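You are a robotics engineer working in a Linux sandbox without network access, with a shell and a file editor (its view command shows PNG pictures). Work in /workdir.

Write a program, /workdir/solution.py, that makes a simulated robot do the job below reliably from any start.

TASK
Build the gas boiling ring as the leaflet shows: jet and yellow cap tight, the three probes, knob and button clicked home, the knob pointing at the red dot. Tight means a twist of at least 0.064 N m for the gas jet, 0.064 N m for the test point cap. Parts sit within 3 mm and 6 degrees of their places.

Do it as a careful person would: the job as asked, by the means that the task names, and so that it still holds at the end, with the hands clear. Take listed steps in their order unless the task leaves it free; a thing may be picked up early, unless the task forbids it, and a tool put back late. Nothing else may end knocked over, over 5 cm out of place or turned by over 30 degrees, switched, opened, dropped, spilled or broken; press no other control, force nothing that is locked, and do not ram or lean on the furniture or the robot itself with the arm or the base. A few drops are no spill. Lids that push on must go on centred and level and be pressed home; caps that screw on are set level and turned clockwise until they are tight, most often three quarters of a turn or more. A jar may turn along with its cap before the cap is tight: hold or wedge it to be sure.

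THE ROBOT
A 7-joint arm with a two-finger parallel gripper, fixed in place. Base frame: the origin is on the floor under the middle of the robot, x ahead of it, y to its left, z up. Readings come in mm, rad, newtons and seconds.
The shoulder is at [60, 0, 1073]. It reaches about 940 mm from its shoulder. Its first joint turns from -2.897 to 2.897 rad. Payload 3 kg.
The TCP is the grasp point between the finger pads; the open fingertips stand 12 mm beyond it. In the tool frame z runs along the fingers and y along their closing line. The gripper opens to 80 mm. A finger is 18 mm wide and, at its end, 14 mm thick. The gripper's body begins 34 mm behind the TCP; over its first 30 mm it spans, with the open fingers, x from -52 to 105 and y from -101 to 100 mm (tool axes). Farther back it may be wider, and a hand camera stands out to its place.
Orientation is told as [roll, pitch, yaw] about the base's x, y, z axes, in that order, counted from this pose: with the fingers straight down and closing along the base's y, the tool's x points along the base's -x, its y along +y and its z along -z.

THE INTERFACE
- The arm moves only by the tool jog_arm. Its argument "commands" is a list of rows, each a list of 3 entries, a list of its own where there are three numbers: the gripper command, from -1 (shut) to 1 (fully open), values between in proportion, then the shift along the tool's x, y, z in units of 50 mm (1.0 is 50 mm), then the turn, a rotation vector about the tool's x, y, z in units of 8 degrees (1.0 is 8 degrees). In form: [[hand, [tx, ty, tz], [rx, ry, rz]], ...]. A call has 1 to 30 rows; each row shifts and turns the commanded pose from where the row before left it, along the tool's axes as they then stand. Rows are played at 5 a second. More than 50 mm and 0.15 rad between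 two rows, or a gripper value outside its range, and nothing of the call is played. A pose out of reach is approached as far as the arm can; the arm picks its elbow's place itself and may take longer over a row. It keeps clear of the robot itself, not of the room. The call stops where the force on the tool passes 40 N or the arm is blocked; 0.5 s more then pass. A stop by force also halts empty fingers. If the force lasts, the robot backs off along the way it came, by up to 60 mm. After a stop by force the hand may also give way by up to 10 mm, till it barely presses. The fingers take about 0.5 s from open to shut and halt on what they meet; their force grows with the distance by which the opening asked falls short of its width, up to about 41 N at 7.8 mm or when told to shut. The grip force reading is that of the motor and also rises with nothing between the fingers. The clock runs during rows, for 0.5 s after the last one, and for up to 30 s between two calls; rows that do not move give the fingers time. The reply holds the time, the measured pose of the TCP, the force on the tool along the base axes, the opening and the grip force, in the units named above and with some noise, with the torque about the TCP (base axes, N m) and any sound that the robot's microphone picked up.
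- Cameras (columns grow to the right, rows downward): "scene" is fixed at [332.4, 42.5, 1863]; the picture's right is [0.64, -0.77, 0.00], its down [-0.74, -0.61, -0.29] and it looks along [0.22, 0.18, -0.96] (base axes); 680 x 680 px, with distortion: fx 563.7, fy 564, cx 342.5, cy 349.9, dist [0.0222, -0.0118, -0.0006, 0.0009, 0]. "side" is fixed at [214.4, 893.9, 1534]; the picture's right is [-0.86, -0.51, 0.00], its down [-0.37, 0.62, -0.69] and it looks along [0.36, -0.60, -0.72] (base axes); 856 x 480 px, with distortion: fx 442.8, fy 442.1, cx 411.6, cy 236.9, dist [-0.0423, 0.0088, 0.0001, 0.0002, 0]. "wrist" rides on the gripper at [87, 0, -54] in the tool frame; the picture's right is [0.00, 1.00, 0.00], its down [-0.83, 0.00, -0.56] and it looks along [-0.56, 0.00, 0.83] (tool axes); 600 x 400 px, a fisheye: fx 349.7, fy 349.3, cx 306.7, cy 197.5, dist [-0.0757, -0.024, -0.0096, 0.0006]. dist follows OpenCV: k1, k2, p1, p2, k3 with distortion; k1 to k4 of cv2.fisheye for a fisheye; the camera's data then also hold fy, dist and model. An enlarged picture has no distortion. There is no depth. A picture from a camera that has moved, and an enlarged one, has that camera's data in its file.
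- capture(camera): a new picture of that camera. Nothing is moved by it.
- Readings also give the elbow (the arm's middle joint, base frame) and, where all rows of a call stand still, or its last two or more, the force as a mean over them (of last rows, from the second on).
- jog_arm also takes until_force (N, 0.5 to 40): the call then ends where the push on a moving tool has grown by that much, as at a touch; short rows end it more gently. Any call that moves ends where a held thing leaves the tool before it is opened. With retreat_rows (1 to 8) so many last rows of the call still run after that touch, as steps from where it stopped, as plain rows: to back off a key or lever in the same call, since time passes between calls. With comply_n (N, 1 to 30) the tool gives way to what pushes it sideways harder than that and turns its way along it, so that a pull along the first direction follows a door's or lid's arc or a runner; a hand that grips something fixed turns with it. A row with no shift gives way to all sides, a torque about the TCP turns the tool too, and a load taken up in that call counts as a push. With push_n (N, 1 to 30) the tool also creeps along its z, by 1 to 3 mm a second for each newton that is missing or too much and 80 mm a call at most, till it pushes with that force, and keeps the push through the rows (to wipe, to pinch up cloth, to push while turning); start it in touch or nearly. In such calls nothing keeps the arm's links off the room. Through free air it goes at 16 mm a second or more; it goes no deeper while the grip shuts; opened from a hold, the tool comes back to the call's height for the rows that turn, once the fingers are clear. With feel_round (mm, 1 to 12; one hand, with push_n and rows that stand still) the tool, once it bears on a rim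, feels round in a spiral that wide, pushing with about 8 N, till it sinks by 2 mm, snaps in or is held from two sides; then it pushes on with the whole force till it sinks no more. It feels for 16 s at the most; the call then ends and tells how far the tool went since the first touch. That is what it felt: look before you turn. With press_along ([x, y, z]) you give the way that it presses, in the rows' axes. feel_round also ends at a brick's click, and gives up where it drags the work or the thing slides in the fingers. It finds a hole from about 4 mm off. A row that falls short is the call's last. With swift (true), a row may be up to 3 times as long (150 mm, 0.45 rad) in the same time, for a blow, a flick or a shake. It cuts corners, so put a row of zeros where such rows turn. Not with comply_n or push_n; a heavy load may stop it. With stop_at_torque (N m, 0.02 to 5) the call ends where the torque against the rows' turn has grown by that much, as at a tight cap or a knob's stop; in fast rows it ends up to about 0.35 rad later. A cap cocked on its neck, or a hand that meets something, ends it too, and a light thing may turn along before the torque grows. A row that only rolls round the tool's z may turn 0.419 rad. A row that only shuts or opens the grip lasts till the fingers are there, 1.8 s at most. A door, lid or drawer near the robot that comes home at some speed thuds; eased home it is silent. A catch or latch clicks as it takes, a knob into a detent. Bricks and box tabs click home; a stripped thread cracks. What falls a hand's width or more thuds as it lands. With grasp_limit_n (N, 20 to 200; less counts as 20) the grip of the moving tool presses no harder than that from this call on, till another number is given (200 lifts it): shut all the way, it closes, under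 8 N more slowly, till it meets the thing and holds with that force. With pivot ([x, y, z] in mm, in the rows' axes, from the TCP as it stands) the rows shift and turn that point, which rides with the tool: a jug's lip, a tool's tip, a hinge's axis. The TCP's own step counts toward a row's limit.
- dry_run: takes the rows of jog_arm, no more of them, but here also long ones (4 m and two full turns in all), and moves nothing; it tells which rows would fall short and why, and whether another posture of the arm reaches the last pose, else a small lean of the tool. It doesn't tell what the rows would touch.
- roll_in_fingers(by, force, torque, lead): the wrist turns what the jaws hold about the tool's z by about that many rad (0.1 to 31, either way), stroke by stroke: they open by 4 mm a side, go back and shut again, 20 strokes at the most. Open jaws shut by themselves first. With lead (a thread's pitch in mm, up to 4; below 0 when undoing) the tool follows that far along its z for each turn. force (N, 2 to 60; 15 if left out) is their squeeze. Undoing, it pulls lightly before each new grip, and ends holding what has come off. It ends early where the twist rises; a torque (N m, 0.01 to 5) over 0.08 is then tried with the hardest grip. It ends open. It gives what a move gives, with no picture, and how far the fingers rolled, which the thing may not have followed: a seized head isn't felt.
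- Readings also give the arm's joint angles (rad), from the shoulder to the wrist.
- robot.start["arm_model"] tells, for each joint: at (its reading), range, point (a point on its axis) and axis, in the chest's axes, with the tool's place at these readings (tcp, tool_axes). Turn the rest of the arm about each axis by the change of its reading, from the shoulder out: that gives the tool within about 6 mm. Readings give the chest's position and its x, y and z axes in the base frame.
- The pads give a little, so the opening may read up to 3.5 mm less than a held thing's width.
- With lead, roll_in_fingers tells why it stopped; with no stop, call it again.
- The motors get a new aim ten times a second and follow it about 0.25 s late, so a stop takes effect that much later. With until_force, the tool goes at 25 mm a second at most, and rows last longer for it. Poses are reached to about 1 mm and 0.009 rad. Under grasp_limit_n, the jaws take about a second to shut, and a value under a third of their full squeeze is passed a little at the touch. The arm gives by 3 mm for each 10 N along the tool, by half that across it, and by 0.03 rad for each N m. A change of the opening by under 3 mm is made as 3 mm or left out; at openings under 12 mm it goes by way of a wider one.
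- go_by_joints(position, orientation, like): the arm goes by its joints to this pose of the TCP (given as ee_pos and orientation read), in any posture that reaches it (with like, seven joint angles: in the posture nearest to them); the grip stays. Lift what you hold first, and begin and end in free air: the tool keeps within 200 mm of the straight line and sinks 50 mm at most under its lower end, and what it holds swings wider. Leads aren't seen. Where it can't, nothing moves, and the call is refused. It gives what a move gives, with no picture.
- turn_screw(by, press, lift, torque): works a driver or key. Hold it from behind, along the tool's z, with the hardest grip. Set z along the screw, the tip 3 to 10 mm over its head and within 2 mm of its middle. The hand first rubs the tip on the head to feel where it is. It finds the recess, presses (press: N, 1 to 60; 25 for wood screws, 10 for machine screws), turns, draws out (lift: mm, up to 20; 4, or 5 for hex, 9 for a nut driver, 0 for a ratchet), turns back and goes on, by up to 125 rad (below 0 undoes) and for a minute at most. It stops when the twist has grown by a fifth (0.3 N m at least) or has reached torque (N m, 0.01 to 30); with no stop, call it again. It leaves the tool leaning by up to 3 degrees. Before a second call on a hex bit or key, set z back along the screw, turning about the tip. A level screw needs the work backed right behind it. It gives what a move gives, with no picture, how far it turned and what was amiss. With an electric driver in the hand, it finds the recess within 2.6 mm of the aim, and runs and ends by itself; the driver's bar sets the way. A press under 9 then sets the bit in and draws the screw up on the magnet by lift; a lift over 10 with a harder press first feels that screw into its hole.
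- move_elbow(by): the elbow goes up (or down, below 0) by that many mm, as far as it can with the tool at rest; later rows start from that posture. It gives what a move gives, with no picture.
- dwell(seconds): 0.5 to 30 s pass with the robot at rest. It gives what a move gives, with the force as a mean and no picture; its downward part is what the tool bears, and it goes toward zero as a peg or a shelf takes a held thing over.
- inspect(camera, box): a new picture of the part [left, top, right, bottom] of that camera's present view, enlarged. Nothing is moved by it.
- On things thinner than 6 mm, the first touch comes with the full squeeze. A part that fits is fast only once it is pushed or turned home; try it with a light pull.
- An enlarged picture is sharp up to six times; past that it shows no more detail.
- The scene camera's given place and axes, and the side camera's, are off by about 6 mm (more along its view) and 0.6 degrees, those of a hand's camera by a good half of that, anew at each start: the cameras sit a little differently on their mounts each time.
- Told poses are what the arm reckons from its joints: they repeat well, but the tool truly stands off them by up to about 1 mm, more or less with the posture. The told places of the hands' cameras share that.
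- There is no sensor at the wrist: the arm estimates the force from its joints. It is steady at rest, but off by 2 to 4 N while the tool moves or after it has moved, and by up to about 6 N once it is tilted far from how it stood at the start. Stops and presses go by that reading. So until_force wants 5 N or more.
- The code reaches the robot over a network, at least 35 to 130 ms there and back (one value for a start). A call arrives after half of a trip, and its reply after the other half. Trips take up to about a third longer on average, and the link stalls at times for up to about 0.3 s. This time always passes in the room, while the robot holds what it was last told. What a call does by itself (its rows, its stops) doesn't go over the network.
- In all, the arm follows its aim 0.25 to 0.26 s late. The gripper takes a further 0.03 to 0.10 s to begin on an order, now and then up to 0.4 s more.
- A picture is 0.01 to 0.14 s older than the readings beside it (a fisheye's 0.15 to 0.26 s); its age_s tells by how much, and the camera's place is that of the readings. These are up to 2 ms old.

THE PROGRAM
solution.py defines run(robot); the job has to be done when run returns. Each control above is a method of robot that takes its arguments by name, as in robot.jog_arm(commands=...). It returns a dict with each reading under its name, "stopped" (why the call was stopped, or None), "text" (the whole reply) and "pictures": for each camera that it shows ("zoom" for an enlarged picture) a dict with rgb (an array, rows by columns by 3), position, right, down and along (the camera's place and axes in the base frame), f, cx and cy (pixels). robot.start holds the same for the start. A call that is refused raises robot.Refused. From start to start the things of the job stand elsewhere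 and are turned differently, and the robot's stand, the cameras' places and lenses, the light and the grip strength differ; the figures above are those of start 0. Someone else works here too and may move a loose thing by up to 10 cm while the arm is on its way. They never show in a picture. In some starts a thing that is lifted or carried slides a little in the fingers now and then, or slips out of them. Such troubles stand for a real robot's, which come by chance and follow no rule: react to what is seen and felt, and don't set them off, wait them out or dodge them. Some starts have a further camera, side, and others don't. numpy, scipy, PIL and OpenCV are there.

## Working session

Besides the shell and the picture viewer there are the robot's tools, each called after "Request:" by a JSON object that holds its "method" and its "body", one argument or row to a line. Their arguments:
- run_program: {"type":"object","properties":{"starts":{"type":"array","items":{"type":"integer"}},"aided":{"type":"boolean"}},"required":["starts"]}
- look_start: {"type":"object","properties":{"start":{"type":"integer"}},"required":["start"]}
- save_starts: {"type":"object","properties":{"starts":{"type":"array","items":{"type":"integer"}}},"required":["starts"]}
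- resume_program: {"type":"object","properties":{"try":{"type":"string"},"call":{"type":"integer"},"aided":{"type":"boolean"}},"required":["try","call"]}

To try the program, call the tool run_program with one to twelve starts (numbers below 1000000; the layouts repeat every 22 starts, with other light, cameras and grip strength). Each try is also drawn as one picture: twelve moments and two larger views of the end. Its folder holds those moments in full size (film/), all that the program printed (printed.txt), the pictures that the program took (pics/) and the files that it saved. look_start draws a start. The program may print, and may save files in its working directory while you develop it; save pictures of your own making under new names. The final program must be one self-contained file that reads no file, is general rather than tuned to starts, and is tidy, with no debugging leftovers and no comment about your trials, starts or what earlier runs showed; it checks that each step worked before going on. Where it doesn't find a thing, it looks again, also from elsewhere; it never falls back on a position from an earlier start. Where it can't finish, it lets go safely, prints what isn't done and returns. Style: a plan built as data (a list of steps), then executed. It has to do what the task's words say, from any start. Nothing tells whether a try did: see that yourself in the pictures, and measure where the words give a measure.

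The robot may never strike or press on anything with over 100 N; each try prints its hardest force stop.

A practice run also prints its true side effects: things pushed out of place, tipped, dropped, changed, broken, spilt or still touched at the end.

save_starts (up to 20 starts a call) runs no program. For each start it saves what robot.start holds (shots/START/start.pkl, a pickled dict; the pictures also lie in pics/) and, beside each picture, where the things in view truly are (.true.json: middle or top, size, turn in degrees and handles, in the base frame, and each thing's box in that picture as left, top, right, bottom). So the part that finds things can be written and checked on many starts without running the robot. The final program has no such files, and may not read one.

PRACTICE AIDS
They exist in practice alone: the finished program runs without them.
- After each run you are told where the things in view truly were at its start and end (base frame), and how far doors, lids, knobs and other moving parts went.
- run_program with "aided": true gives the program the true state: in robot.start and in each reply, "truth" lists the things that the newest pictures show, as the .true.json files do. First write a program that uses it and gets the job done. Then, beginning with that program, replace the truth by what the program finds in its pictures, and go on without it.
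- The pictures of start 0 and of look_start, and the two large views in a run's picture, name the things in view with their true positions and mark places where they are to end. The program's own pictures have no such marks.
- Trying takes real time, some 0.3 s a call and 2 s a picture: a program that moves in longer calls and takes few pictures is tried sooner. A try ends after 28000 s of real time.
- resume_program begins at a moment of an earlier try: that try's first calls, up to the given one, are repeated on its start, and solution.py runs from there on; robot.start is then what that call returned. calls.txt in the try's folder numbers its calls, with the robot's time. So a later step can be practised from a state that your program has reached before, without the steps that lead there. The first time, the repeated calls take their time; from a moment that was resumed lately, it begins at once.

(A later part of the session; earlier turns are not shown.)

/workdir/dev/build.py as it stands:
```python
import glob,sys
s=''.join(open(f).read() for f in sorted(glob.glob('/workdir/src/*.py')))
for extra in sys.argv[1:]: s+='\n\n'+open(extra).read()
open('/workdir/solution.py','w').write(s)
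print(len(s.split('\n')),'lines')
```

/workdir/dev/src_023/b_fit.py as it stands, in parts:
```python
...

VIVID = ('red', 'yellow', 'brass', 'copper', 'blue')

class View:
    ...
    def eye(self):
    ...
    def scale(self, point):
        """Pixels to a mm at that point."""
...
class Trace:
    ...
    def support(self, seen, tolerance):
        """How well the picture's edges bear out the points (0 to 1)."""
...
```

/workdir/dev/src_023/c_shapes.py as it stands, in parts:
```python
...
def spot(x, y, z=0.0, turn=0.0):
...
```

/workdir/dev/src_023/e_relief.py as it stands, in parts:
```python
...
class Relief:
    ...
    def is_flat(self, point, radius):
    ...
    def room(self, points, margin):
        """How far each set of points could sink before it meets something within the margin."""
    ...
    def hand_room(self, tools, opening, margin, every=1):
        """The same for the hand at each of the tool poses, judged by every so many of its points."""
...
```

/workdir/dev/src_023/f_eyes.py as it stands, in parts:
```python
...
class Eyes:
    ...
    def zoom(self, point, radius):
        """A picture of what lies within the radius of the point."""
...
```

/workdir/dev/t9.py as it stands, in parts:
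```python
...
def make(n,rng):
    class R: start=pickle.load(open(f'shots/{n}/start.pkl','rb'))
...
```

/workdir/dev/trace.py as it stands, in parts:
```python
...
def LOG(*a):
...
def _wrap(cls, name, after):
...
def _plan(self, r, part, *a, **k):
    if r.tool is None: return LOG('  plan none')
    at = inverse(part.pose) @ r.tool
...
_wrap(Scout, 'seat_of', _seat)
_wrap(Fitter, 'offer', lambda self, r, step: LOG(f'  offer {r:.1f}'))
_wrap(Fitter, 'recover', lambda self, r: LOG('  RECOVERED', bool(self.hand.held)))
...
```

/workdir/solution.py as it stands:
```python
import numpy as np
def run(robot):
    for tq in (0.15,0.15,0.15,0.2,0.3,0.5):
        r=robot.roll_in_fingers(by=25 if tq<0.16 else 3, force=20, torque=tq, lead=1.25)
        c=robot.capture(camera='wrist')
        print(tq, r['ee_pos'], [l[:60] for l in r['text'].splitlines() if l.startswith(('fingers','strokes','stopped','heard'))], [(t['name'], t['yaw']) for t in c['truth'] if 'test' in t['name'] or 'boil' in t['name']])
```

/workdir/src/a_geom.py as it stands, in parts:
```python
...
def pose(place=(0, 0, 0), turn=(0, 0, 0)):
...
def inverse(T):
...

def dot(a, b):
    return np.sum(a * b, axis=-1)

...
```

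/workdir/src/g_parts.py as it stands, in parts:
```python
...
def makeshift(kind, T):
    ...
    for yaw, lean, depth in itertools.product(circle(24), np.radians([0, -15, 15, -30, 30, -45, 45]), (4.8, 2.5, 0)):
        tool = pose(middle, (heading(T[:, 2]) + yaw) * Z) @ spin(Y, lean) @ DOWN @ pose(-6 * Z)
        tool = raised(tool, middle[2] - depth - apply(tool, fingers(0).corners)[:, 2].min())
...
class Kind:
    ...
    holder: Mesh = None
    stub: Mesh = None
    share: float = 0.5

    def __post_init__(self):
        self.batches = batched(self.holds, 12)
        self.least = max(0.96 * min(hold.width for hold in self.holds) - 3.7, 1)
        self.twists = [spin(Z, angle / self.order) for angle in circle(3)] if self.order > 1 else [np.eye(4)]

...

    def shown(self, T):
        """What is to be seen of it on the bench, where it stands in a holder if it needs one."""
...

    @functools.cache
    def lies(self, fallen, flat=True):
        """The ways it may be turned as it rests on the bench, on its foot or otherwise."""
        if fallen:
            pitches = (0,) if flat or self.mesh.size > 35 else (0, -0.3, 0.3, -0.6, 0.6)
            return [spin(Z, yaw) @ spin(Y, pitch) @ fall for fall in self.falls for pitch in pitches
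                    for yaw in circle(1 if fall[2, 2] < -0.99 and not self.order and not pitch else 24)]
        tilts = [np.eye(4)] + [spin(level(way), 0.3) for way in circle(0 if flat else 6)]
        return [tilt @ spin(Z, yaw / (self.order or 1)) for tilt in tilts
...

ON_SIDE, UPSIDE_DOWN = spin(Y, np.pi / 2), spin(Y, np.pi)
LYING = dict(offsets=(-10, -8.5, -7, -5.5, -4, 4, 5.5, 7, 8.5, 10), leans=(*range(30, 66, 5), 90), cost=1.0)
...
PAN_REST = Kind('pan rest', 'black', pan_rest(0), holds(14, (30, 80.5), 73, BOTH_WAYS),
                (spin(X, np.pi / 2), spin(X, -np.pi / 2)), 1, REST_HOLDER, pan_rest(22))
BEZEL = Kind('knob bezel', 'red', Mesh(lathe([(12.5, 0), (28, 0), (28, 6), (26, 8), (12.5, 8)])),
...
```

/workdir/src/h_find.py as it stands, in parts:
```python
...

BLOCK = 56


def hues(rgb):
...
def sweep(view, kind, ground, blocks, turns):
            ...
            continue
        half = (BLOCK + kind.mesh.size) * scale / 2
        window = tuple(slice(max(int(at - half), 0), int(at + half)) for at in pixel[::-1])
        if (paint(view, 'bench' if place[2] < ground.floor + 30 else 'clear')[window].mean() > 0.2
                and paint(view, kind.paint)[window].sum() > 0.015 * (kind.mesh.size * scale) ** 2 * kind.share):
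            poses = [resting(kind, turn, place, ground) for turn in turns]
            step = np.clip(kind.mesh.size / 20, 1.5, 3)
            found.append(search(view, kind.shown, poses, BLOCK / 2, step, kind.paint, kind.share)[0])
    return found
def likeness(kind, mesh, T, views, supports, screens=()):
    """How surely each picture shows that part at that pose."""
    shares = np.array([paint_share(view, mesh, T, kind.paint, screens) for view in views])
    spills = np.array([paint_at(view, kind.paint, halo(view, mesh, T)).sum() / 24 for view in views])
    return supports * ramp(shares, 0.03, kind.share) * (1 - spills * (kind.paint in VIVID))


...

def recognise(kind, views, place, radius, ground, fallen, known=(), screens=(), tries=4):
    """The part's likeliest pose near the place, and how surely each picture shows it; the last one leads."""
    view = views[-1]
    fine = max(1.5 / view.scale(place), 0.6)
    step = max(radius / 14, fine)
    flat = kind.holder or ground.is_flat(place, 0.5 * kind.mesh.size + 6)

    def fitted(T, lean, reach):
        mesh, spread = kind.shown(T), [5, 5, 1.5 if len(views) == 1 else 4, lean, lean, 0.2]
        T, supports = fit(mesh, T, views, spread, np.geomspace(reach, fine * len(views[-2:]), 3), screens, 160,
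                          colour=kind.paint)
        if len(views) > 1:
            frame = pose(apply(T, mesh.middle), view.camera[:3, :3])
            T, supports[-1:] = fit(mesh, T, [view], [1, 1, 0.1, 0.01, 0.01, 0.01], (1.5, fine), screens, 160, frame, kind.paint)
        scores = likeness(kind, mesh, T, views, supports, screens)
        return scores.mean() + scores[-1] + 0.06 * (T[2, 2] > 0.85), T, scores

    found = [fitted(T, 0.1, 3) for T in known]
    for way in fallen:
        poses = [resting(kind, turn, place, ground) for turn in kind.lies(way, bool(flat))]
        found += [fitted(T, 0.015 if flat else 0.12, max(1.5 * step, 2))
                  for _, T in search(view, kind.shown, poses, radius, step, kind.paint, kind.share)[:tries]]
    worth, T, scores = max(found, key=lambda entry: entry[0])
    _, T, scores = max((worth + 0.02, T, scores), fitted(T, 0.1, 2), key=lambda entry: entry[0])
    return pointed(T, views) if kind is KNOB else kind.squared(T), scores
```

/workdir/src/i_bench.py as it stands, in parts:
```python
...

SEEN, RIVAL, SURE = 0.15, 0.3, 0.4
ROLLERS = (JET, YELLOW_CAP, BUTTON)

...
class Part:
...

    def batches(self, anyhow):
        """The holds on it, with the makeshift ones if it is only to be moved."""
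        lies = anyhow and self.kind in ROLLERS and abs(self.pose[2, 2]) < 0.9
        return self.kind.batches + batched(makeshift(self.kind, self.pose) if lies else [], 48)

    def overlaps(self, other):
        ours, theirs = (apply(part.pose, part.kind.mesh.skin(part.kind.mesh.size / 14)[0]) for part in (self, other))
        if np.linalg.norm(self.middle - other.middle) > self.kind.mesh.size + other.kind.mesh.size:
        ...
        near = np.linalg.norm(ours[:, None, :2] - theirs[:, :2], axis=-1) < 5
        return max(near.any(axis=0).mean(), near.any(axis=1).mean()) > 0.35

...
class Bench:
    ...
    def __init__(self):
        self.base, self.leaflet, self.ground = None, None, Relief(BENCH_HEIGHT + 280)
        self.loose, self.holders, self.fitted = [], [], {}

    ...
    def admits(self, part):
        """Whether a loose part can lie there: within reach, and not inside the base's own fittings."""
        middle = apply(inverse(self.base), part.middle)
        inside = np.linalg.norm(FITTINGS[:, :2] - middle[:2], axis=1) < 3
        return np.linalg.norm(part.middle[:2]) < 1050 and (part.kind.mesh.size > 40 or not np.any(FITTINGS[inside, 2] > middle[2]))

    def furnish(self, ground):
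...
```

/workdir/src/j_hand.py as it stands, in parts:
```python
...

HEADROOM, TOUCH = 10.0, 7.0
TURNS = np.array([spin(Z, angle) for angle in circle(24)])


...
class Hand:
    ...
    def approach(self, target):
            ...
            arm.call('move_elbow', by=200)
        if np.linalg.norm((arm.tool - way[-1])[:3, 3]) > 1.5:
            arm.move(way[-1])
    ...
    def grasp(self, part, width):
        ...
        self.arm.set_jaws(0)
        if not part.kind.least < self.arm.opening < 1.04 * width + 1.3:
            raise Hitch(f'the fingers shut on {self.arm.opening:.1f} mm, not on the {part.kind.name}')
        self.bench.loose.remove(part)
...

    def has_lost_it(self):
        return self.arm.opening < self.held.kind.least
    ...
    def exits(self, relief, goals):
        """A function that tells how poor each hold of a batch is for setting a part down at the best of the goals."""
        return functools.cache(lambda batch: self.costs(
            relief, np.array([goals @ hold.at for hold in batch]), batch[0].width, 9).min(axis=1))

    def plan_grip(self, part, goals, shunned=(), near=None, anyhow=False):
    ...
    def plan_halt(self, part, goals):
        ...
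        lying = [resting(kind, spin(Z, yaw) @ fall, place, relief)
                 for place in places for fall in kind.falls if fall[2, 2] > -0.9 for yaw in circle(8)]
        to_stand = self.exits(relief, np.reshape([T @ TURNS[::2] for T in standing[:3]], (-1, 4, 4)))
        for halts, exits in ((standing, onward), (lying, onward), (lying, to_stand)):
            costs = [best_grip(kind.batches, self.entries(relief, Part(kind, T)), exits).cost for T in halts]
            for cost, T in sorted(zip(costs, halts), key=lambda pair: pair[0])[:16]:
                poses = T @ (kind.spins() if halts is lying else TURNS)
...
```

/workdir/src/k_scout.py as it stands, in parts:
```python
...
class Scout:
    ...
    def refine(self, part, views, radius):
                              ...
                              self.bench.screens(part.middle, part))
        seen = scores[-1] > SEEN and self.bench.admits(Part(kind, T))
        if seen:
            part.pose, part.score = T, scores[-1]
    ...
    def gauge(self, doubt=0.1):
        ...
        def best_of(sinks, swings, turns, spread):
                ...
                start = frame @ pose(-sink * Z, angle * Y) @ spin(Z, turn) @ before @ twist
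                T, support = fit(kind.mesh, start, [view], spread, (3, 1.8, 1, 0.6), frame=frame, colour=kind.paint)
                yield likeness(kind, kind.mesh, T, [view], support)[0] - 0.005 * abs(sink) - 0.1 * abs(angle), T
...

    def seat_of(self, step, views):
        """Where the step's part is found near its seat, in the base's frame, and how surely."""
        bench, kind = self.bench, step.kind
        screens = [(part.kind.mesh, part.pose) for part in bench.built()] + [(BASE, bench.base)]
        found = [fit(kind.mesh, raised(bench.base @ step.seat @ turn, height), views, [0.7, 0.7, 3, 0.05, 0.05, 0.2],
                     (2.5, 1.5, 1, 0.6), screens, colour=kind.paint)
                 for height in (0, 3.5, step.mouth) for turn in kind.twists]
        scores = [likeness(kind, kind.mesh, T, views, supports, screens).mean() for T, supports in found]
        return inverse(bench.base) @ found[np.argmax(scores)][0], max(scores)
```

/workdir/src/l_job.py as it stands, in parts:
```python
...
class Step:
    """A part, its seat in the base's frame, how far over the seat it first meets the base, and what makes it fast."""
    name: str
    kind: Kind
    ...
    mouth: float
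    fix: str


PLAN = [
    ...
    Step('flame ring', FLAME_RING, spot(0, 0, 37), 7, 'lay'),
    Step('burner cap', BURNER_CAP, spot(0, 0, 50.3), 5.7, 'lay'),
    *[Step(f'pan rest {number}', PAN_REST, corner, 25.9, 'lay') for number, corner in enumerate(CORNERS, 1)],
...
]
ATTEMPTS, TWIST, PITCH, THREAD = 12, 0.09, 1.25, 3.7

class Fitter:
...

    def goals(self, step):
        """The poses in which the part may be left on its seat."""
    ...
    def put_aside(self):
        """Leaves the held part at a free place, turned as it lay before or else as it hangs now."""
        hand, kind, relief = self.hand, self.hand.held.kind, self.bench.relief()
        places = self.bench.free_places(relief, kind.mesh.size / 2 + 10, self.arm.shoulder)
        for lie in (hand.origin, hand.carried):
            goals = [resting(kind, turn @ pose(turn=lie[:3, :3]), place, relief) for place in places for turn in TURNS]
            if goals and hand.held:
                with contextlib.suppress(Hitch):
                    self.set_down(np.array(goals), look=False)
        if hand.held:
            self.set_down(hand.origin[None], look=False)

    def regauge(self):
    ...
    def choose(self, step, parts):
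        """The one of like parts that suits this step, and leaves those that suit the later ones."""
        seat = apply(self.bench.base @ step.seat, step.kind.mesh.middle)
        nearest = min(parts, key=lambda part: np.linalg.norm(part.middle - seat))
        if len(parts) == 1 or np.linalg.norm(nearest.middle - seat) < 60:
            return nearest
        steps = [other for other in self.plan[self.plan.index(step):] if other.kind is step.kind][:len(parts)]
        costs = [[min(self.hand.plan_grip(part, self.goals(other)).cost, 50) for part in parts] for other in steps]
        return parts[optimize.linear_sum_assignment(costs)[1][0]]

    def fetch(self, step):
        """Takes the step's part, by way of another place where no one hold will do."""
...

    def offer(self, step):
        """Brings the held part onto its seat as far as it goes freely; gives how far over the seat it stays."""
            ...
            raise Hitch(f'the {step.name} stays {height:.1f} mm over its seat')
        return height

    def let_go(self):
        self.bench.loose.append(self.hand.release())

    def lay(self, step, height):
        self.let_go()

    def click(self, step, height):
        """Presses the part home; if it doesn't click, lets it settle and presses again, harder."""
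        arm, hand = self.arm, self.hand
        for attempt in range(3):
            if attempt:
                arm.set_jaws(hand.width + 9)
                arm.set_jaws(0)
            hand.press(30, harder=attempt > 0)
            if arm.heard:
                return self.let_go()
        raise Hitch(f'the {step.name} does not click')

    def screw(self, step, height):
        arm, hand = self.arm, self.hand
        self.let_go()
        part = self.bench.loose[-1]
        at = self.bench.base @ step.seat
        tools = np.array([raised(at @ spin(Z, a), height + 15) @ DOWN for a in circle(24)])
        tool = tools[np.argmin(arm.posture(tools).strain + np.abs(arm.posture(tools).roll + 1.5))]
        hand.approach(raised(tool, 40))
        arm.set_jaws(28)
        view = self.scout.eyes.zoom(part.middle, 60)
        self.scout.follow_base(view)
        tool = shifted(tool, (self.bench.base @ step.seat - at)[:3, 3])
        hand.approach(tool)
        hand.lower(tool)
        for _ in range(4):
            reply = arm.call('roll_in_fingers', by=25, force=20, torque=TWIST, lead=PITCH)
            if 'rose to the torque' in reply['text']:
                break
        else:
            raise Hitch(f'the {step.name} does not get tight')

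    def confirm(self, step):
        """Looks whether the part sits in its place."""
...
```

```bash
cd /workdir && rm -rf dev/src_023 && cp -r src dev/src_024 && python - <<'EOF'
def edit(path, *pairs):
    s=open(path).read()
    for old,new in pairs:
        assert s.count(old)==1,(path,old,s.count(old))
        s=s.replace(old,new)
    open(path,'w').write(s)

edit('src/b_fit.py', ("VIVID = ('red', 'yellow', 'brass', 'copper', 'blue')", "VIVID = ('red', 'yellow', 'brass', 'copper', 'blue', 'white')"))

edit('src/g_parts.py',
("@ DOWN @ pose(-6 * Z)", "@ DOWN @ pose(-8 * Z)"),
('''    stub: Mesh = None
    share: float = 0.5

    def __post_init__(self):
        self.batches = batched(self.holds, 12)
''','''    stub: Mesh = None
    share: float = 0.5
    prone_holds: list = ()

    def __post_init__(self):
        self.batches, self.prone_batches = batched(self.holds, 12), batched(self.prone_holds, 48)
'''),
('''    def shown(self, T):''','''    def colour(self, height):
        """The paint to know it by at that height; white does not stand out over the base's steel."""
        return 'steel' if self.paint == 'white' and height > BENCH_HEIGHT + 50 else self.paint

    def shown(self, T):'''),
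('''            pitches = (0,) if flat or self.mesh.size > 35 else (0, -0.3, 0.3, -0.6, 0.6)
            return [spin(Z, yaw) @ spin(Y, pitch) @ fall for fall in self.falls for pitch in pitches
                    for yaw in circle(1 if fall[2, 2] < -0.99 and not self.order and not pitch else 24)]
''','''            ways = circle(0 if flat else 6 if self.order == 1 else 2) + np.pi / 2
            tilts = [np.eye(4)] + [spin(level(way), angle) for way in ways for angle in (0.3, 0.6)]
            return [spin(Z, yaw) @ tilt @ fall for fall in self.falls for tilt in tilts
                    for yaw in circle(1 if (tilt @ fall)[2, 2] < -0.99 and not self.order else 24)]
'''),
('''ON_SIDE, UPSIDE_DOWN = spin''','''def prone_holds(mesh):
    """The holds on a pan rest that lies on its side: across its post, and across the depth of its arm."""
    arm = pose((0, 0, 73), -np.pi / 2 * Y) @ spin(Z, np.pi / 2)
    found = holds(14, (10, 58), 38, (np.pi / 2, -np.pi / 2), **LYING)
    found += [Hold(arm @ hold.at, hold.width, hold.cost)
              for hold in holds(14, (25, 65), 40, BOTH_WAYS, offsets=(-9.5, -7.5, 7.5, 9.5), leans=(65, 90), cost=3.0)]
    seen = (apply(inverse(hold.at), mesh.cloud(4.0)).T for hold in found)
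    return [hold for hold, (x, y, z) in zip(found, seen)
            if z.min() > -32 and not np.any((np.abs(x) < 12.5) & (np.abs(y) > 12) & (z < 13.5))]


ON_SIDE, UPSIDE_DOWN = spin'''),
('''                (spin(X, np.pi / 2), spin(X, -np.pi / 2)), 1, REST_HOLDER, pan_rest(22))''',
 '''                (spin(X, np.pi / 2), spin(X, -np.pi / 2), spin(Y, -0.82)), 1, REST_HOLDER, pan_rest(22),
                prone_holds=prone_holds(pan_rest(0)))'''),
)

edit('src/h_find.py',
('''        half = (BLOCK + kind.mesh.size) * scale / 2
''','''        half, colour = (BLOCK + kind.mesh.size) * scale / 2, kind.colour(place[2])
'''),
("and paint(view, kind.paint)[window].sum()", "and paint(view, colour)[window].sum()"),
("BLOCK / 2, step, kind.paint, kind.share)[0])", "BLOCK / 2, step, colour, kind.share)[0])"),
('''    shares = np.array([paint_share(view, mesh, T, kind.paint, screens) for view in views])
    spills = np.array([paint_at(view, kind.paint, halo(view, mesh, T)).sum() / 24 for view in views])
    return supports * ramp(shares, 0.03, kind.share) * (1 - spills * (kind.paint in VIVID))
''','''    colour = kind.colour(T[2, 3])
    shares = np.array([paint_share(view, mesh, T, colour, screens) for view in views])
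    spills = np.array([paint_at(view, colour, halo(view, mesh, T)).sum() / 24 for view in views])
    return supports * ramp(shares, 0.03, kind.share) * (1 - spills * (colour in VIVID))
'''),
)
s=open('src/h_find.py').read()
s=s[:s.index('def recognise(')]+'''def recognise(kind, views, place, radius, ground, fallen, known=(), screens=(), tries=4):
    """The part's likeliest pose near the place, and how surely each picture shows it; the last one leads.

    A known part that is poorly borne out is also tried tilted, and higher or lower."""
    view, colour = views[-1], kind.colour(ground.support(place))
    fine = max(1.5 / view.scale(place), 0.6)
    step = max(radius / 14, fine)
    flat = bool(kind.holder or ground.is_flat(place, 0.5 * kind.mesh.size + 6))

    def fitted(T, lean, reach):
        mesh, spread = kind.shown(T), [5, 5, 1.5 if len(views) == 1 else 4, lean, lean, 0.2]
        T, supports = fit(mesh, T, views, spread, np.geomspace(reach, fine * len(views[-2:]), 3), screens, 160, colour=colour)
        if len(views) > 1:
            frame = pose(apply(T, mesh.middle), view.camera[:3, :3])
            T, supports[-1:] = fit(mesh, T, [view], [1, 1, 0.1, 0.01, 0.01, 0.01], (1.5, fine), screens, 160, frame, colour)
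        scores = likeness(kind, mesh, T, views, supports, screens)
        return scores.mean() + scores[-1] + 0.06 * (T[2, 2] > 0.85), T, scores

    def searched(flat):
        for way in fallen:
            poses = [resting(kind, turn, place, ground) for turn in kind.lies(way, flat)]
            for _, T in search(view, kind.shown, poses, radius, step, colour, kind.share)[:tries]:
                yield fitted(T, 0.015 if flat else 0.12, max(1.5 * step, 2))

    def better(best, others, margin):
        other = max(others, key=lambda entry: entry[0], default=best)
        return other if other[0] > best[0] + margin else best

    best = max([*(fitted(T, 0.1, 3) for T in known), *searched(flat)], key=lambda entry: entry[0])
    if known and best[2].mean() < SURE:
        best = better(best, searched(False) if flat else (), 0.1)
        sight = view.eye - apply(best[1], kind.mesh.middle)
        rises = (-MAT, MAT, 2 * MAT) if len(views) > 1 or kind.mesh.size > 45 else ()
        best = better(best, [fitted(shifted(best[1], rise * sight / sight[2]), 0.1, 3) for rise in rises], 0.12)
    _, T, scores = better(best, [fitted(best[1], 0.1, 2)], 0.02)
    return pointed(T, views) if kind is KNOB else kind.squared(T), scores
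'''
s=s.replace("BLOCK = 56\n","BLOCK = 56\nSEEN, RIVAL, SURE = 0.15, 0.3, 0.4\n")
open('src/h_find.py','w').write(s)

edit('src/i_bench.py',
("SEEN, RIVAL, SURE = 0.15, 0.3, 0.4\n",""),
('''    def batches(self, anyhow):
        """The holds on it, with the makeshift ones if it is only to be moved."""
        lies = anyhow and self.kind in ROLLERS and abs(self.pose[2, 2]) < 0.9
        return self.kind.batches + batched(makeshift(self.kind, self.pose) if lies else [], 48)

    def overlaps(self, other):
''','''    def batches(self, anyhow=False):
        """The holds on it as it lies, with the makeshift ones if it is only to be moved."""
        kind = self.kind
        if self.pose[2, 2] > 0.9:
            return kind.batches
        return kind.batches + kind.prone_batches + batched(makeshift(kind, self.pose) if anyhow and kind in ROLLERS else [], 48)

    def overlaps(self, other, share=0.35):
        """Whether more than that share of the one lies over or under the other."""
'''),
("near.any(axis=1).mean()) > 0.35","near.any(axis=1).mean()) > share"),
("self.loose, self.holders, self.fitted = [], [], {}","self.loose, self.holders, self.missed, self.fitted = [], [], [], {}"),
('''        """Whether a loose part can lie there: within reach, and not inside the base's own fittings."""
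        middle = apply(inverse(self.base), part.middle)
        inside = np.linalg.norm(FITTINGS[:, :2] - middle[:2], axis=1) < 3
        return np.linalg.norm(part.middle[:2]) < 1050 and (part.kind.mesh.size > 40 or not np.any(FITTINGS[inside, 2] > middle[2]))
''','''        """Whether to believe in a loose part there; it takes more where the fingers have shut on nothing."""
        middle = apply(inverse(self.base), part.middle)
        inside = np.any((np.linalg.norm(FITTINGS[:, :2] - middle[:2], axis=1) < 3) & (FITTINGS[:, 2] > middle[2] + 2))
        misses = sum(np.linalg.norm(place - part.middle) < 12 for place in self.missed)
        return (part.score > SEEN + 0.07 * misses and np.linalg.norm(part.middle[:2]) < 1050
                and (part.kind.mesh.size > 40 or not inside))
'''),
)

edit('src/j_hand.py',
('''        if not part.kind.least < self.arm.opening < 1.04 * width + 1.3:
''','''        if self.arm.opening < part.kind.least:
            self.bench.missed.append(part.middle)
        if not part.kind.least <= self.arm.opening < width + 3.5:
'''),
('''    def has_lost_it(self):''','''    def back_off(self):
        """Draws the fingers back along their own line if they stand under something."""
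        if self.bench.relief().hand_room(self.arm.tool[None], self.arm.opening, 0)[0] < -8:
            self.arm.move(self.arm.tool @ pose(-36 * Z), step=9)

    def has_lost_it(self):'''),
('''        return functools.cache(lambda batch: self.costs(
            relief, np.array([goals @ hold.at for hold in batch]), batch[0].width, 9).min(axis=1))
''','''        @functools.cache
        def judge(batch):
            tools = np.array([goals @ hold.at for hold in batch])
            grazing = ramp(tools[..., 2, :3] @ LINE_OF_SIGHT, -0.5, -0.15)
            return (self.costs(relief, tools, batch[0].width, 9) + 2 * grazing).min(axis=1)
        return judge
'''),
("HEADROOM, TOUCH = 10.0, 7.0\n","HEADROOM, TOUCH = 10.0, 7.0\nLINE_OF_SIGHT = np.array([-0.56, 0, 0.83])\n"),
("for fall in kind.falls if fall[2, 2] > -0.9 for yaw","for fall in kind.falls if -0.9 < fall[2, 2] < 0.5 for yaw"),
("            costs = [best_grip(kind.batches, self.entries(relief, Part(kind, T)), exits).cost for T in halts]\n",
 "            costs = [best_grip(Part(kind, T).batches(), self.entries(relief, Part(kind, T)), exits).cost for T in halts]\n"),
)

edit('src/k_scout.py',
('''        seen = scores[-1] > SEEN and self.bench.admits(Part(kind, T))
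''','''        seen = self.bench.admits(Part(kind, T, scores[-1]))
'''),
("frame=frame, colour=kind.paint)","frame=frame, colour=kind.colour(start[2, 3]))"),
)
s=open('src/k_scout.py').read()
s=s[:s.index('    def seat_of(')]+'''    def seat_of(self, step, views):
        """Where the step's part is found near its seat, in the base's frame, and how surely."""
        bench, kind = self.bench, step.kind
        seat = bench.base @ step.seat
        screens = [(other.kind.mesh, bench.base @ at) for other, at in bench.fitted.items() if other is not step]
        screens.append((BASE, bench.base))

        def best_of(starts, spread, reaches):
            for start in starts:
                T, supports = fit(kind.mesh, start, views, spread, reaches, screens, colour=kind.colour(seat[2, 3]))
                yield likeness(kind, kind.mesh, T, views, supports, screens).mean(), T

        starts = [raised(seat @ turn, height) for height in (0, 3.5, step.mouth) for turn in kind.twists]
        score, T = max(best_of(starts, [0.7, 0.7, 3, 0.05, 0.05, 0.2], (2.5, 1.5, 1, 0.6)), key=lambda pair: pair[0])
        if score < SURE and step.fix == 'lay':
            starts = [shifted(seat, far * level(way) + 4 * Z) for far in (5, 11) for way in circle(6)]
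            other = max(best_of(starts, [4, 4, 3, 0.08, 0.08, 0.2], (5, 3, 1.5, 1, 0.6)), key=lambda pair: pair[0])
            if other[0] > score + 0.06:
                score, T = other
        return inverse(bench.base) @ T, score

    def verify(self, step, view):
        """Whether the step's part sits in its place, and its pose; a doubt is settled from another side."""
        kind, views = step.kind, [view]
        while True:
            at, score = self.seat_of(step, views)
            miss = inverse(step.seat) @ at
            turn = np.linalg.norm(rotvec(miss)) if kind.order == 1 else angle_between(miss[:3, 2], Z)
            seated = np.linalg.norm(miss[:2, 3]) < 2.2 and -4 < miss[2, 3] < 2 and turn < 0.08
            if len(views) > 1 or seated and score > 0.25:
                return seated and score > SEEN, at
            views.append(self.look(apply(self.bench.base @ step.seat, kind.mesh.middle), 190, 60 + 0.4 * kind.mesh.size, 0.7, views))
'''
open('src/k_scout.py','w').write(s)

edit('src/l_job.py',
('''    """A part, its seat in the base's frame, how far over the seat it first meets the base, and what makes it fast."""
''','''    """A part, its seat in the base's frame, how far over the seat it first meets the base, what makes it fast,
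    and whether the work so far is looked over after it."""
'''),
("    fix: str\n","    fix: str\n    review: bool = False\n"),
("spot(0, 0, 50.3), 5.7, 'lay'),","spot(0, 0, 50.3), 5.7, 'lay', review=True),"),
("ATTEMPTS, TWIST, PITCH, THREAD = 12, 0.09, 1.25, 3.7","ATTEMPTS, TWIST, PITCH, THREAD = 16, 0.125, 1.25, 3.7"),
('''    def goals(self, step):''','''    def left(self):
        return [step for step in self.plan if step not in self.bench.fitted]

    def seated(self, step):
        """The step's part as it is to sit."""
        return Part(step.kind, self.bench.base @ step.seat)

    def loosen(self, step, at):
        """Counts a fitted part as loose again."""
        del self.bench.fitted[step]
        self.bench.loose.append(Part(step.kind, self.bench.base @ at, 1.0))

    def goals(self, step):'''),
('''        """Leaves the held part at a free place, turned as it lay before or else as it hangs now."""
        hand, kind, relief = self.hand, self.hand.held.kind, self.bench.relief()
        places = self.bench.free_places(relief, kind.mesh.size / 2 + 10, self.arm.shoulder)
        for lie in (hand.origin, hand.carried):
            goals = [resting(kind, turn @ pose(turn=lie[:3, :3]), place, relief) for place in places for turn in TURNS]
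            if goals and hand.held:
                with contextlib.suppress(Hitch):
                    self.set_down(np.array(goals), look=False)
        if hand.held:
            self.set_down(hand.origin[None], look=False)
''','''        """Leaves the held part in its holder or at a free place, turned as it lay before or else as it hangs now."""
        hand, kind, relief = self.hand, self.hand.held.kind, self.bench.relief()
        places = self.bench.free_places(relief, kind.mesh.size / 2 + 10, self.arm.shoulder)
        choices = [[resting(kind, turn @ pose(turn=lie[:3, :3]), place, relief) for place in places for turn in TURNS]
                   for lie in (hand.origin, hand.carried)]
        choices.insert(0 if kind.holder and hand.origin[2, 2] > 0.9 else 2, [hand.origin])
        for goals in filter(None, choices):
            with contextlib.suppress(Hitch):
                return self.set_down(np.array(goals), look=False)
            if not hand.held or hand.has_lost_it():
                break
        raise Hitch(f'the {kind.name} was not put aside')
'''),
('''        seat = apply(self.bench.base @ step.seat, step.kind.mesh.middle)
        nearest = min(parts, key=lambda part: np.linalg.norm(part.middle - seat))
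        if len(parts) == 1 or np.linalg.norm(nearest.middle - seat) < 60:
            return nearest
        steps = [other for other in self.plan[self.plan.index(step):] if other.kind is step.kind][:len(parts)]
''','''        seat = self.seated(step).pose
        astray = [part for part in parts if part.pose[2, 2] < 0.95 or apart(part.pose, seat) < 30]
        if astray or len(parts) == 1:
            return min(astray or parts, key=lambda part: apart(part.pose, seat))
        steps = [other for other in self.left() if other.kind is step.kind][:len(parts)]
'''),
)
s=open('src/l_job.py').read()
a,b=s.index('    def fetch('),s.index('    def offer(')
s=s[:a]+'''    def stands(self, part):
        """Steps that leave a pan rest in a free socket for a while, turned aside."""
        others = [other.pose for other in self.bench.loose if other is not part]
        return [Step(step.name, step.kind, step.seat @ spin(Z, angle), step.mouth, 'lay')
                for step in self.left() for angle in circle(4)[1:]
                if step.kind is part.kind is PAN_REST and all(apart(T, self.seated(step).pose) > 30 for T in others)]

    def blocker(self, step):
        """The topmost of the later steps' parts that lie over the step's seat, if there is one."""
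        bench, seated = self.bench, self.seated(step)
        for other in self.plan[self.plan.index(step):]:
            if other in bench.fitted and other.fix == 'lay' and self.seated(other).overlaps(seated, 0.1):
                self.loosen(other, bench.fitted[other])
        parts = [part for part in bench.loose if part.kind is not step.kind and part.overlaps(seated, 0.1)]
        return max(parts, key=lambda part: part.middle[2], default=None)

    def fetch(self, step):
        """Takes the step's part or one that is in its way, with halts where no one hold will do.

        Gives the step whose seat it is to go to."""
        hand, scout = self.hand, self.scout
        for _ in range(6):
            blocker = self.blocker(step)
            if blocker:
                part, view = scout.locate(blocker.kind, functools.partial(min, key=lambda part: apart(part.pose, blocker.pose)))
            else:
                part, view = scout.locate(step.kind, functools.partial(self.choose, step))
                if step.fix == 'screw' and apart(part.pose, self.seated(step).pose) < step.mouth - 2:
                    return None
                if self.pick(part, view, self.goals(step)):
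                    return step
            stands = self.stands(part)
            stand = min(stands, key=lambda stand: hand.plan_grip(part, self.goals(stand), self.shunned).cost, default=None)
            if stand and self.pick(part, view, self.goals(stand)):
                return stand
            aim = next(other for other in self.left() if other.kind is part.kind)
            halts = hand.plan_halt(part, np.vstack([self.goals(other) for other in [aim, *stands]]))
            if self.pick(part, view, halts, anyhow=True):
                self.set_down(halts)
        raise Hitch(f'no hold takes the {step.kind.name} to its seat')

'''+s[b:]
open('src/l_job.py','w').write(s)
EOF
sed -n '/def offer/,$p' src/l_job.py | head -5
```

```text
    def offer(self, step):
        """Brings the held part onto its seat as far as it goes freely; gives how far over the seat it stays."""
        arm, hand, bench = self.arm, self.hand, self.bench
        goal = hand.plan_placing(self.goals(step), self.shunned)
        self.shunned.append(goal @ inverse(hand.held.pose))
```

```bash
cd /workdir && python - <<'EOF'
s=open('src/l_job.py').read()
s=s.replace('''                if step.fix == 'screw' and apart(part.pose, self.seated(step).pose) < step.mouth - 2:
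                    return None
                if self.pick(part, view, self.goals(step)):
                    return step
''','''                started = step.fix == 'screw' and apart(part.pose, self.seated(step).pose) < step.mouth - 2
                if started or self.pick(part, view, self.goals(step)):
                    return step
''')
s=s.replace('''        """Brings the held part onto its seat as far as it goes freely; gives how far over the seat it stays."""''','''        """Brings the held part onto its seat as far as it goes freely."""''')
s=s[:s.index("        return height\n")]+'''
    def let_go(self):
        self.bench.loose.append(self.hand.release())
        self.hand.back_off()

    def part_of(self, step):
        """The loose part that is nearest to the step's seat, of those that suit it."""
        seat = self.seated(step).pose
        return min((part for part in self.bench.loose if part.kind is step.kind), key=lambda part: apart(part.pose, seat))

    def lay(self, step):
        self.let_go()

    def click(self, step):
        """Presses the part home; if it doesn't click, lets it settle and presses again, harder."""
        arm, hand = self.arm, self.hand
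        for attempt in range(3):
            if attempt:
                arm.set_jaws(hand.width + 9)
                arm.set_jaws(0)
            hand.press(30, harder=attempt > 0)
            if arm.heard:
                return self.let_go()
        raise Hitch(f'the {step.name} does not click')

    def screw(self, step):
        """Takes the part from straight above, and turns it till a second try finds it as tight as the first."""
        arm, hand = self.arm, self.hand
        if hand.held:
            self.let_go()
        part, seat = self.part_of(step), self.seated(step).pose
        tools = raised(seat @ TURNS, (part.pose - seat)[2, 3] + 15) @ DOWN
        tool = tools[np.argmin(arm.posture(tools).strain + np.abs(arm.posture(tools).roll + 1.5))]
        hand.approach(raised(tool, 40))
        arm.set_jaws(28)
        self.scout.follow_base(self.scout.eyes.zoom(part.middle, 60))
        tool = shifted(tool, (self.seated(step).pose - seat)[:3, 3])
        hand.approach(tool)
        hand.lower(tool)
        stops = 0
        for _ in range(5):
            text = arm.call('roll_in_fingers', by=25, force=20, torque=TWIST, lead=PITCH)['text']
            stops = stops + 1 if 'rose to the torque' in text or 'turns too hard' in text else 0
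            if stops == 2:
                return
        raise Hitch(f'the {step.name} does not get tight')

    def confirm(self, step):
        """Looks whether the part sits in its place."""
        bench, scout, part = self.bench, self.scout, self.part_of(step)
        self.hand.rise(60)
        view = scout.eyes.zoom(part.middle, 55 + 0.4 * step.kind.mesh.size)
        scout.follow_base(view)
        seated, at = scout.verify(step, view)
        if not seated:
            part.pose = bench.base @ at
            raise Hitch(f'the {step.name} does not sit right')
        bench.loose.remove(part)
        bench.fitted[step] = at

    def review(self):
        """Looks whether the parts that merely lie on the base are still in their places."""
        bench, scout, view = self.bench, self.scout, None
        for index, step in reversed(list(enumerate(self.plan))):
            covered = any(other in bench.fitted and self.seated(other).overlaps(self.seated(step), 0.6)
                          for other in self.plan[index + 1:])
            if step in bench.fitted and step.fix == 'lay' and not covered:
                if view is None:
                    view = scout.look(apply(bench.base, (0, -15, 30)), 280, 175, 0.2)
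                    scout.follow_base(view)
                seated, at = scout.verify(step, view)
                if not seated:
                    print(f'{step.name}: it has left its place')
                    self.loosen(step, at)

    def recover(self):
        """Brings the hand clear after a hitch, and notes where a lost part may have fallen."""
        hand = self.hand
        if hand.held and hand.has_lost_it():
            part = hand.release()
            part.pose = resting(part.kind, np.eye(4), part.middle, self.bench.ground)
            self.bench.loose.append(part)
        elif not hand.held:
            self.arm.set_jaws(self.arm.opening + 9)
        hand.rise(20)

    def perform(self, step):
        """Works at the step till it is done or an earlier one turns out to be undone; tells whether to go on."""
        hand, aim, offers, upset = self.hand, step, 0, False
        self.shunned = []
        for _ in range(ATTEMPTS):
            try:
                if upset:
                    self.recover()
                if hand.held and (not offers or offers >= (6 if hand.held.kind.holder else 3)):
                    self.put_aside()
                if upset and not hand.held:
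                    self.review()
                if self.left()[:1] != [step]:
                    return True
                if hand.held and offers % 2:
                    self.regauge()
                if not hand.held:
                    offers = 0
                    aim = self.fetch(step)
                if hand.held:
                    offers += 1
                    self.offer(aim)
                getattr(self, aim.fix)(aim)
                if aim is step:
                    self.confirm(step)
                    if step.review or not self.left():
                        self.review()
                    return True
                upset = False
            except Hitch as trouble:
                print(f'{step.name}: {trouble}')
                upset = True
        return False

    def withdraw(self):
        """Puts down what is still in the fingers, and lifts the hand clear."""
        hand = self.hand
        for _ in range(3):
            try:
                self.recover()
                if hand.held:
                    self.put_aside()
                return hand.rise(80)
            except Hitch as trouble:
                print(f'withdrawing: {trouble}')


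def run(robot):
    fitter = Fitter(robot, PLAN)
    if fitter.prepare():
        for _ in range(3 * len(PLAN)):
            if not fitter.left() or not fitter.perform(fitter.left()[0]):
                break
        fitter.withdraw()
    left = ', '.join(step.name for step in fitter.left())
    print(f'Not done: {left}' if left else 'The boiling ring is built.')
'''
open('src/l_job.py','w').write(s)
s=open('src/a_geom.py').read()
s=s.replace('''def dot(a, b):''','''def apart(A, B):
    return float(np.linalg.norm(A[:3, 3] - B[:3, 3]))


def dot(a, b):''')
open('src/a_geom.py','w').write(s)
s=open('src/j_hand.py').read()
s=s.replace("if np.linalg.norm((arm.tool - way[-1])[:3, 3]) > 1.5:","if apart(arm.tool, way[-1]) > 1.5:")
open('src/j_hand.py','w').write(s)
s=open('dev/trace.py').read()
s=s.replace("_wrap(Fitter, 'offer', lambda self, r, step: LOG(f'  offer {r:.1f}'))","_wrap(Fitter, 'offer', lambda self, r, step: LOG('  offered', (inverse(self.seated(step).pose) @ self.hand.carried)[:3, 3]))\n_wrap(Fitter, 'review', lambda self, r: LOG('  REVIEWED', [s.name for s in self.left()][:3]))")
s=s.replace("""    if r.tool is None: return LOG('  plan none')""","""    if len(a) < 3: return
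    if r.tool is None: return LOG('  plan none')""")
open('dev/trace.py','w').write(s)
EOF
cat dev/t9.py; cat > /tmp/t.py <<'EOF'
import time; t0=time.time()
from lib import *
print('import',time.time()-t0, len(PAN_REST.prone_holds), len(PAN_REST.prone_batches))
import collections
print(collections.Counter((round(np.degrees(angle_between(-h.at[:3,2],Z))), round(abs(h.at[2,1]))) for h in PAN_REST.prone_holds))
P=[Part(s.kind,s.seat) for s in PLAN]
for i,a in enumerate(PLAN):
    print(a.name,'| 0.1:',[b.name for j,b in enumerate(PLAN) if j>i and P[j].overlaps(P[i],0.1)],'| 0.6:',[b.name for j,b in enumerate(PLAN) if j>i and P[j].overlaps(P[i],0.6)])
EOF
PYTHONPATH=dev python /tmp/t.py
```

```text
# offline planning over all layouts, from the truth files
from lib import *
KK={k.name:k for k in list(globals().values()) if isinstance(k,Kind)}
def make(n,rng):
    class R: start=pickle.load(open(f'shots/{n}/start.pkl','rb'))
    F=Fitter(R,PLAN); b=F.bench
    T=json.load(open(sorted(glob.glob(f'shots/{n}/pics/*scene*.true.json'))[0])); T=T if isinstance(T,list) else T['things']
    for f in glob.glob(f'shots/{n}/pics/*.true.json'):
        U=json.load(open(f)); U=U if isinstance(U,list) else U['things']
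        T+=[u for u in U if not any(t['name']==u['name'] and np.linalg.norm(np.subtract(t['centre'],u['centre']))<9 for t in T)]
    t=[t for t in T if t['name']=='gas boiling ring'][0]
    b.base=spot(*t['centre'][:2],810.6,np.radians(t['yaw']))@spot(0,15)
    v=View(R.start['pictures']['scene'])
    front = pose(b.place(0, 143), heading(b.place(1, 0) - b.place(0, 0)) * Z)
    L,s=find_leaflet(v,front); b.leaflet=[L] if s>0.25 else [front@spot(0,70)]
    b.furnish(map_ground([v],740))
    for t in T:
        k=KK.get(t['name'])
        if not k: continue
        R_=spin(Z,np.radians(t['yaw']))
        if t['tilt']>60: R_=R_@ON_SIDE
        P=resting(k,R_,np.array(t['centre']),b.ground)
        if k.holder: P[2,3]=748; b.holders.append((k.holder,P))
        b.loose.append(Part(k,P,1))
    return F
if __name__=='__main__':
  for n in map(int,sys.argv[1:]):
    rng=np.random.default_rng(n); F=make(n,rng); b,h=F.bench,F.hand; out=[]; t0=time.time()
    for step in PLAN:
        parts=[p for p in b.loose if p.kind is step.kind]
        if parts:
            part=F.choose(step,parts); s=''
            for _ in range(3):
                g=h.plan_grip(part,F.goals(step))
                if np.isfinite(g.cost): s+=f'{g.cost:.1f}'; break
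                try: H=h.plan_halt(part,F.goals(step))
                except Hitch: s+='NONE'; break
                g=h.plan_grip(part,H,anyhow=True); h.held=Part(part.kind,inverse(g.tool)@part.pose); h.width=g.width-1.2; b.loose.remove(part)
                part.pose=h.plan_placing(H); b.loose.append(part); h.held=None; s+=f"{'up' if part.pose[2,2]>.9 else 'lie'}({g.cost:.1f})>"
            b.loose.remove(part)
        else: s='-'
        out.append(s); b.fitted[step]=step.seat
    print(n,' '.join(out),f'{time.time()-t0:.0f}s',flush=True)Traceback (most recent call last):
  File "/tmp/t.py", line 2, in <module>
    from lib import *
  File "/workdir/dev/lib.py", line 3, in <module>
    from mont import mont
  File "/workdir/dev/mont.py", line 1, in <module>
    import cv2,numpy as np
ModuleNotFoundError: No module named 'cv2'
```

```bash
cd /workdir && echo $PYTHONPATH; cp /tmp/t.py dev/t19.py && python dev/t19.py
```

```text
import 1.7579379081726074 1698 36
Counter({(65, 0): 330, (90, 0): 328, (60, 0): 256, (55, 0): 232, (90, 1): 196, (50, 0): 184, (45, 0): 100, (40, 0): 52, (35, 0): 20})
gas jet | 0.1: ['burner cap'] | 0.6: ['burner cap']
test point cap | 0.1: [] | 0.6: []
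igniter | 0.1: [] | 0.6: []
thermocouple | 0.1: [] | 0.6: []
pilot burner | 0.1: [] | 0.6: []
spill ring | 0.1: ['pan rest 1', 'pan rest 2', 'pan rest 3', 'pan rest 4'] | 0.6: []
burner body | 0.1: ['flame ring', 'burner cap'] | 0.6: ['flame ring', 'burner cap']
flame ring | 0.1: ['burner cap'] | 0.6: ['burner cap']
burner cap | 0.1: [] | 0.6: []
pan rest 1 | 0.1: [] | 0.6: []
pan rest 2 | 0.1: [] | 0.6: []
pan rest 3 | 0.1: [] | 0.6: []
pan rest 4 | 0.1: [] | 0.6: []
knob bezel | 0.1: ['gas knob'] | 0.6: ['gas knob']
gas knob | 0.1: [] | 0.6: []
spark button | 0.1: [] | 0.6: []
```

```bash
cd /workdir && cat > dev/t20.py <<'EOF'
# offline: routes for fallen pan rests / probes
from t9 import *
def move(F,part,goals,anyhow=False):
    h,b=F.hand,F.bench
    g=h.plan_grip(part,goals,anyhow=anyhow)
    if not np.isfinite(g.cost): return None
    h.held=Part(part.kind,inverse(g.tool)@part.pose); h.width=g.width-1.2; b.loose.remove(part)
    part.pose=h.plan_placing(goals); b.loose.append(part); h.held=None
    return g.cost
def route(F,step,part,blocker=False):
    s=''; h=F.hand
    for _ in range(5):
        c=None if blocker else move(F,part,F.goals(step))
        if c is not None: return s+f'seat({c:.1f})'
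        st=F.stands(part); stand=min(st,key=lambda x:h.plan_grip(part,F.goals(x)).cost,default=None)
        c=move(F,part,F.goals(stand)) if stand else None
        if c is not None:
            s+=f'stand({c:.1f})>'
            if blocker: return s
            continue
        try: H=h.plan_halt(part,np.vstack([F.goals(o) for o in [step,*st]]))
        except Hitch: return s+'NONE'
        c=move(F,part,H,True); s+=f"{'up' if part.pose[2,2]>.9 else 'lie'}({c:.1f})>"
        if blocker: return s
    return s+'LOOP'
if __name__=='__main__':
  name=sys.argv[1]
  for n in map(int,sys.argv[2:]):
    rng=np.random.default_rng(n); F=make(n,rng); b=F.bench; loose0=[(p.kind,p.pose) for p in b.loose]; out=[]
    for step in [s for s in PLAN if (s.kind is PAN_REST if name=='rest' else s.kind.holder is PROBE_HOLDER)]:
        b.loose=[Part(k,T,1) for k,T in loose0]; b.fitted={}
        for s in PLAN[:PLAN.index(step)]:
            ps=[p for p in b.loose if p.kind is s.kind]
            if ps: b.loose.remove(ps[rng.integers(len(ps))])
            b.fitted[s]=s.seat
        ps=[p for p in b.loose if p.kind is step.kind]
        if not ps: continue
        part=ps[rng.integers(len(ps))]; R=b.relief(without=part); t0=time.time()
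        for _ in range(300):
            u=rng.random()**2; place=part.middle*(1-u)+u*F.seated(step).middle+rng.normal(size=3)*25
            T=resting(part.kind,spin(Z,rng.random()*7)@part.kind.falls[rng.integers(min(2,len(part.kind.falls)))],place,b.ground)
            if R.room(apply(T,part.kind.mesh.cloud(3.)),0)>-1.1: break
        part.pose=T; at=apply(inverse(b.base),part.middle)
        r=route(F,step,part); out.append(f'{r}[{time.time()-t0:.0f}s]'+(f'@{at.round()}' if 'seat' not in r else ''))
    print(n,' | '.join(out),flush=True)
EOF
(OMP_NUM_THREADS=1 python dev/t20.py rest 0 1 2 3 4 5 6 7 > /tmp/a.txt 2>&1 &  OMP_NUM_THREADS=1 python dev/t20.py probe 0 1 2 3 4 5 6 7 > /tmp/b.txt 2>&1; wait; cat /tmp/a.txt /tmp/b.txt)
```

```text
Traceback (most recent call last):
  File "/workdir/dev/t20.py", line 44, in <module>
    r=route(F,step,part); out.append(f'{r}[{time.time()-t0:.0f}s]'+(f'@{at.round()}' if 'seat' not in r else ''))
  File "/workdir/dev/t20.py", line 21, in route
    try: H=h.plan_halt(part,np.vstack([F.goals(o) for o in [step,*st]]))
           ~~~~~~~~~~~^^^^^^^^^^^^^^^^^^^^^^^^^^^^^^^^^^^^^^^^^^^^^^^^^^
  File "/workdir/src/j_hand.py", line 192, in plan_halt
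    costs = [best_grip(Part(kind, T).batches(), self.entries(relief, Part(kind, T)), exits).cost for T in halts]
             ~~~~~~~~~^^^^^^^^^^^^^^^^^^^^^^^^^^^^^^^^^^^^^^^^^^^^^^^^^^^^^^^^^^^^^^^^^^^^^
  File "/workdir/src/j_hand.py", line 33, in best_grip
    if batch[0].cost < best.cost and np.isfinite(exits(batch)).any():
                                                 ~~~~~^^^^^^^
  File "/workdir/src/j_hand.py", line 175, in judge
    return (self.costs(relief, tools, batch[0].width, 9) + 2 * grazing).min(axis=1)
           ~~~~~~~~~~~~~~~~~~~~~~~~~~~~~~~~~~~~~~~~~~~~~~~~~~~~~~~~~~~~~~~~^^^^^^^^
ValueError: zero-size array to reduction operation minimum which has no identity
Traceback (most recent call last):
  File "/workdir/dev/t20.py", line 44, in <module>
    r=route(F,step,part); out.append(f'{r}[{time.time()-t0:.0f}s]'+(f'@{at.round()}' if 'seat' not in r else ''))
  File "/workdir/dev/t20.py", line 21, in route
    try: H=h.plan_halt(part,np.vstack([F.goals(o) for o in [step,*st]]))
           ~~~~~~~~~~~^^^^^^^^^^^^^^^^^^^^^^^^^^^^^^^^^^^^^^^^^^^^^^^^^^
  File "/workdir/src/j_hand.py", line 192, in plan_halt
    costs = [best_grip(Part(kind, T).batches(), self.entries(relief, Part(kind, T)), exits).cost for T in halts]
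             ~~~~~~~~~^^^^^^^^^^^^^^^^^^^^^^^^^^^^^^^^^^^^^^^^^^^^^^^^^^^^^^^^^^^^^^^^^^^^^
  File "/workdir/src/j_hand.py", line 33, in best_grip
    if batch[0].cost < best.cost and np.isfinite(exits(batch)).any():
                                                 ~~~~~^^^^^^^
  File "/workdir/src/j_hand.py", line 175, in judge
    return (self.costs(relief, tools, batch[0].width, 9) + 2 * grazing).min(axis=1)
           ~~~~~~~~~~~~~~~~~~~~~~~~~~~~~~~~~~~~~~~~~~~~~~~~~~~~~~~~~~~~~~~~^^^^^^^^
ValueError: zero-size array to reduction operation minimum which has no identity
```

```bash
cd /workdir && sed -i 's/+ 2 \* grazing).min(axis=1)/+ 2 * grazing).min(axis=1, initial=np.inf)/' src/j_hand.py && (OMP_NUM_THREADS=1 python dev/t20.py rest 0 1 2 3 4 5 6 7 > /tmp/a.txt 2>&1 &  OMP_NUM_THREADS=1 python dev/t20.py probe 0 1 2 3 4 5 6 7 > /tmp/b.txt 2>&1; wait; cat /tmp/a.txt /tmp/b.txt)
```

```text
0 NONE[21s]@[359. 141. -56.] | seat(10.0)[0s] | stand(8.3)>seat(0.4)[2s] | NONE[13s]@[194.   2. -56.]
1 NONE[18s]@[228.  34. -56.] | stand(7.9)>seat(1.1)[3s] | lie(8.3)>stand(8.2)>seat(0.5)[10s] | lie(8.3)>lie(6.5)>lie(6.2)>lie(6.2)>lie(6.2)>LOOP[10s]@[397.  30. -56.]
2 stand(8.2)>seat(0.4)[3s] | lie(10.6)>stand(8.4)>seat(2.4)[13s] | NONE[23s]@[263.  44. -56.] | lie(8.3)>lie(5.8)>lie(5.8)>lie(5.8)>lie(5.8)>LOOP[17s]@[300.  55. -56.]
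3 NONE[25s]@[360.  91. -56.] | lie(11.0)>seat(8.8)[11s] | stand(11.1)>seat(0.4)[2s] | NONE[13s]@[186.  45. -56.]
4 NONE[26s]@[-344.  -86.  -56.] | NONE[23s]@[-196.   24.  -56.] | NONE[24s]@[-238.  -42.  -56.] | lie(10.6)>lie(6.2)>lie(6.2)>lie(6.2)>lie(6.2)>LOOP[19s]@[-216.   -5.  -56.]
5 NONE[23s]@[179.  93. -56.] | NONE[19s]@[188.  58. -56.] | stand(9.8)>seat(0.4)[2s] | lie(12.0)>lie(11.0)>lie(11.0)>lie(11.0)>lie(11.0)>LOOP[17s]@[327. 120. -56.]
6 NONE[17s]@[180.  78. -64.] | NONE[16s]@[216.  21. -56.] | lie(11.0)>stand(8.1)>seat(0.5)[10s] | lie(8.4)>stand(8.1)>seat(0.4)[3s]
7 lie(12.7)>seat(8.7)[11s] | NONE[21s]@[184.  79. -56.] | lie(11.2)>stand(8.4)>seat(0.4)[11s] | lie(16.1)>stand(9.7)>seat(0.4)[3s]
0 lie(8.7)>seat(7.2)[18s] | NONE[23s]@[25. -8.  6.] | NONE[25s]@[216.  14. -57.]
1 NONE[24s]@[202.  -3. -57.] | lie(15.7)>seat(6.2)[19s] | NONE[24s]@[149.  -0. -65.]
2 seat(11.3)[5s] | NONE[26s]@[193.  -4. -57.] | NONE[30s]@[181. -16. -57.]
3 NONE[31s]@[241. -90. -57.] | lie(14.2)>seat(7.9)[24s] | NONE[33s]@[182. -49. -57.]
4 NONE[30s]@[-80. -33.   6.] | seat(10.3)[5s] | seat(12.0)[4s]
5 NONE[25s]@[252. -36. -57.] | NONE[19s]@[168. -34. -57.] | NONE[25s]@[240. -53. -57.]
6 NONE[24s]@[248.  -9. -57.] | NONE[25s]@[254. -59. -57.] | NONE[25s]@[210. -76. -57.]
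7 NONE[28s]@[278.  47. -57.] | seat(8.9)[4s] | NONE[27s]@[176.   1. -57.]
```

```bash
cd /workdir && python dev/build.py dev/trace.py && python -c "import solution" && rm -f trace.txt
```

```text
2133 lines
```

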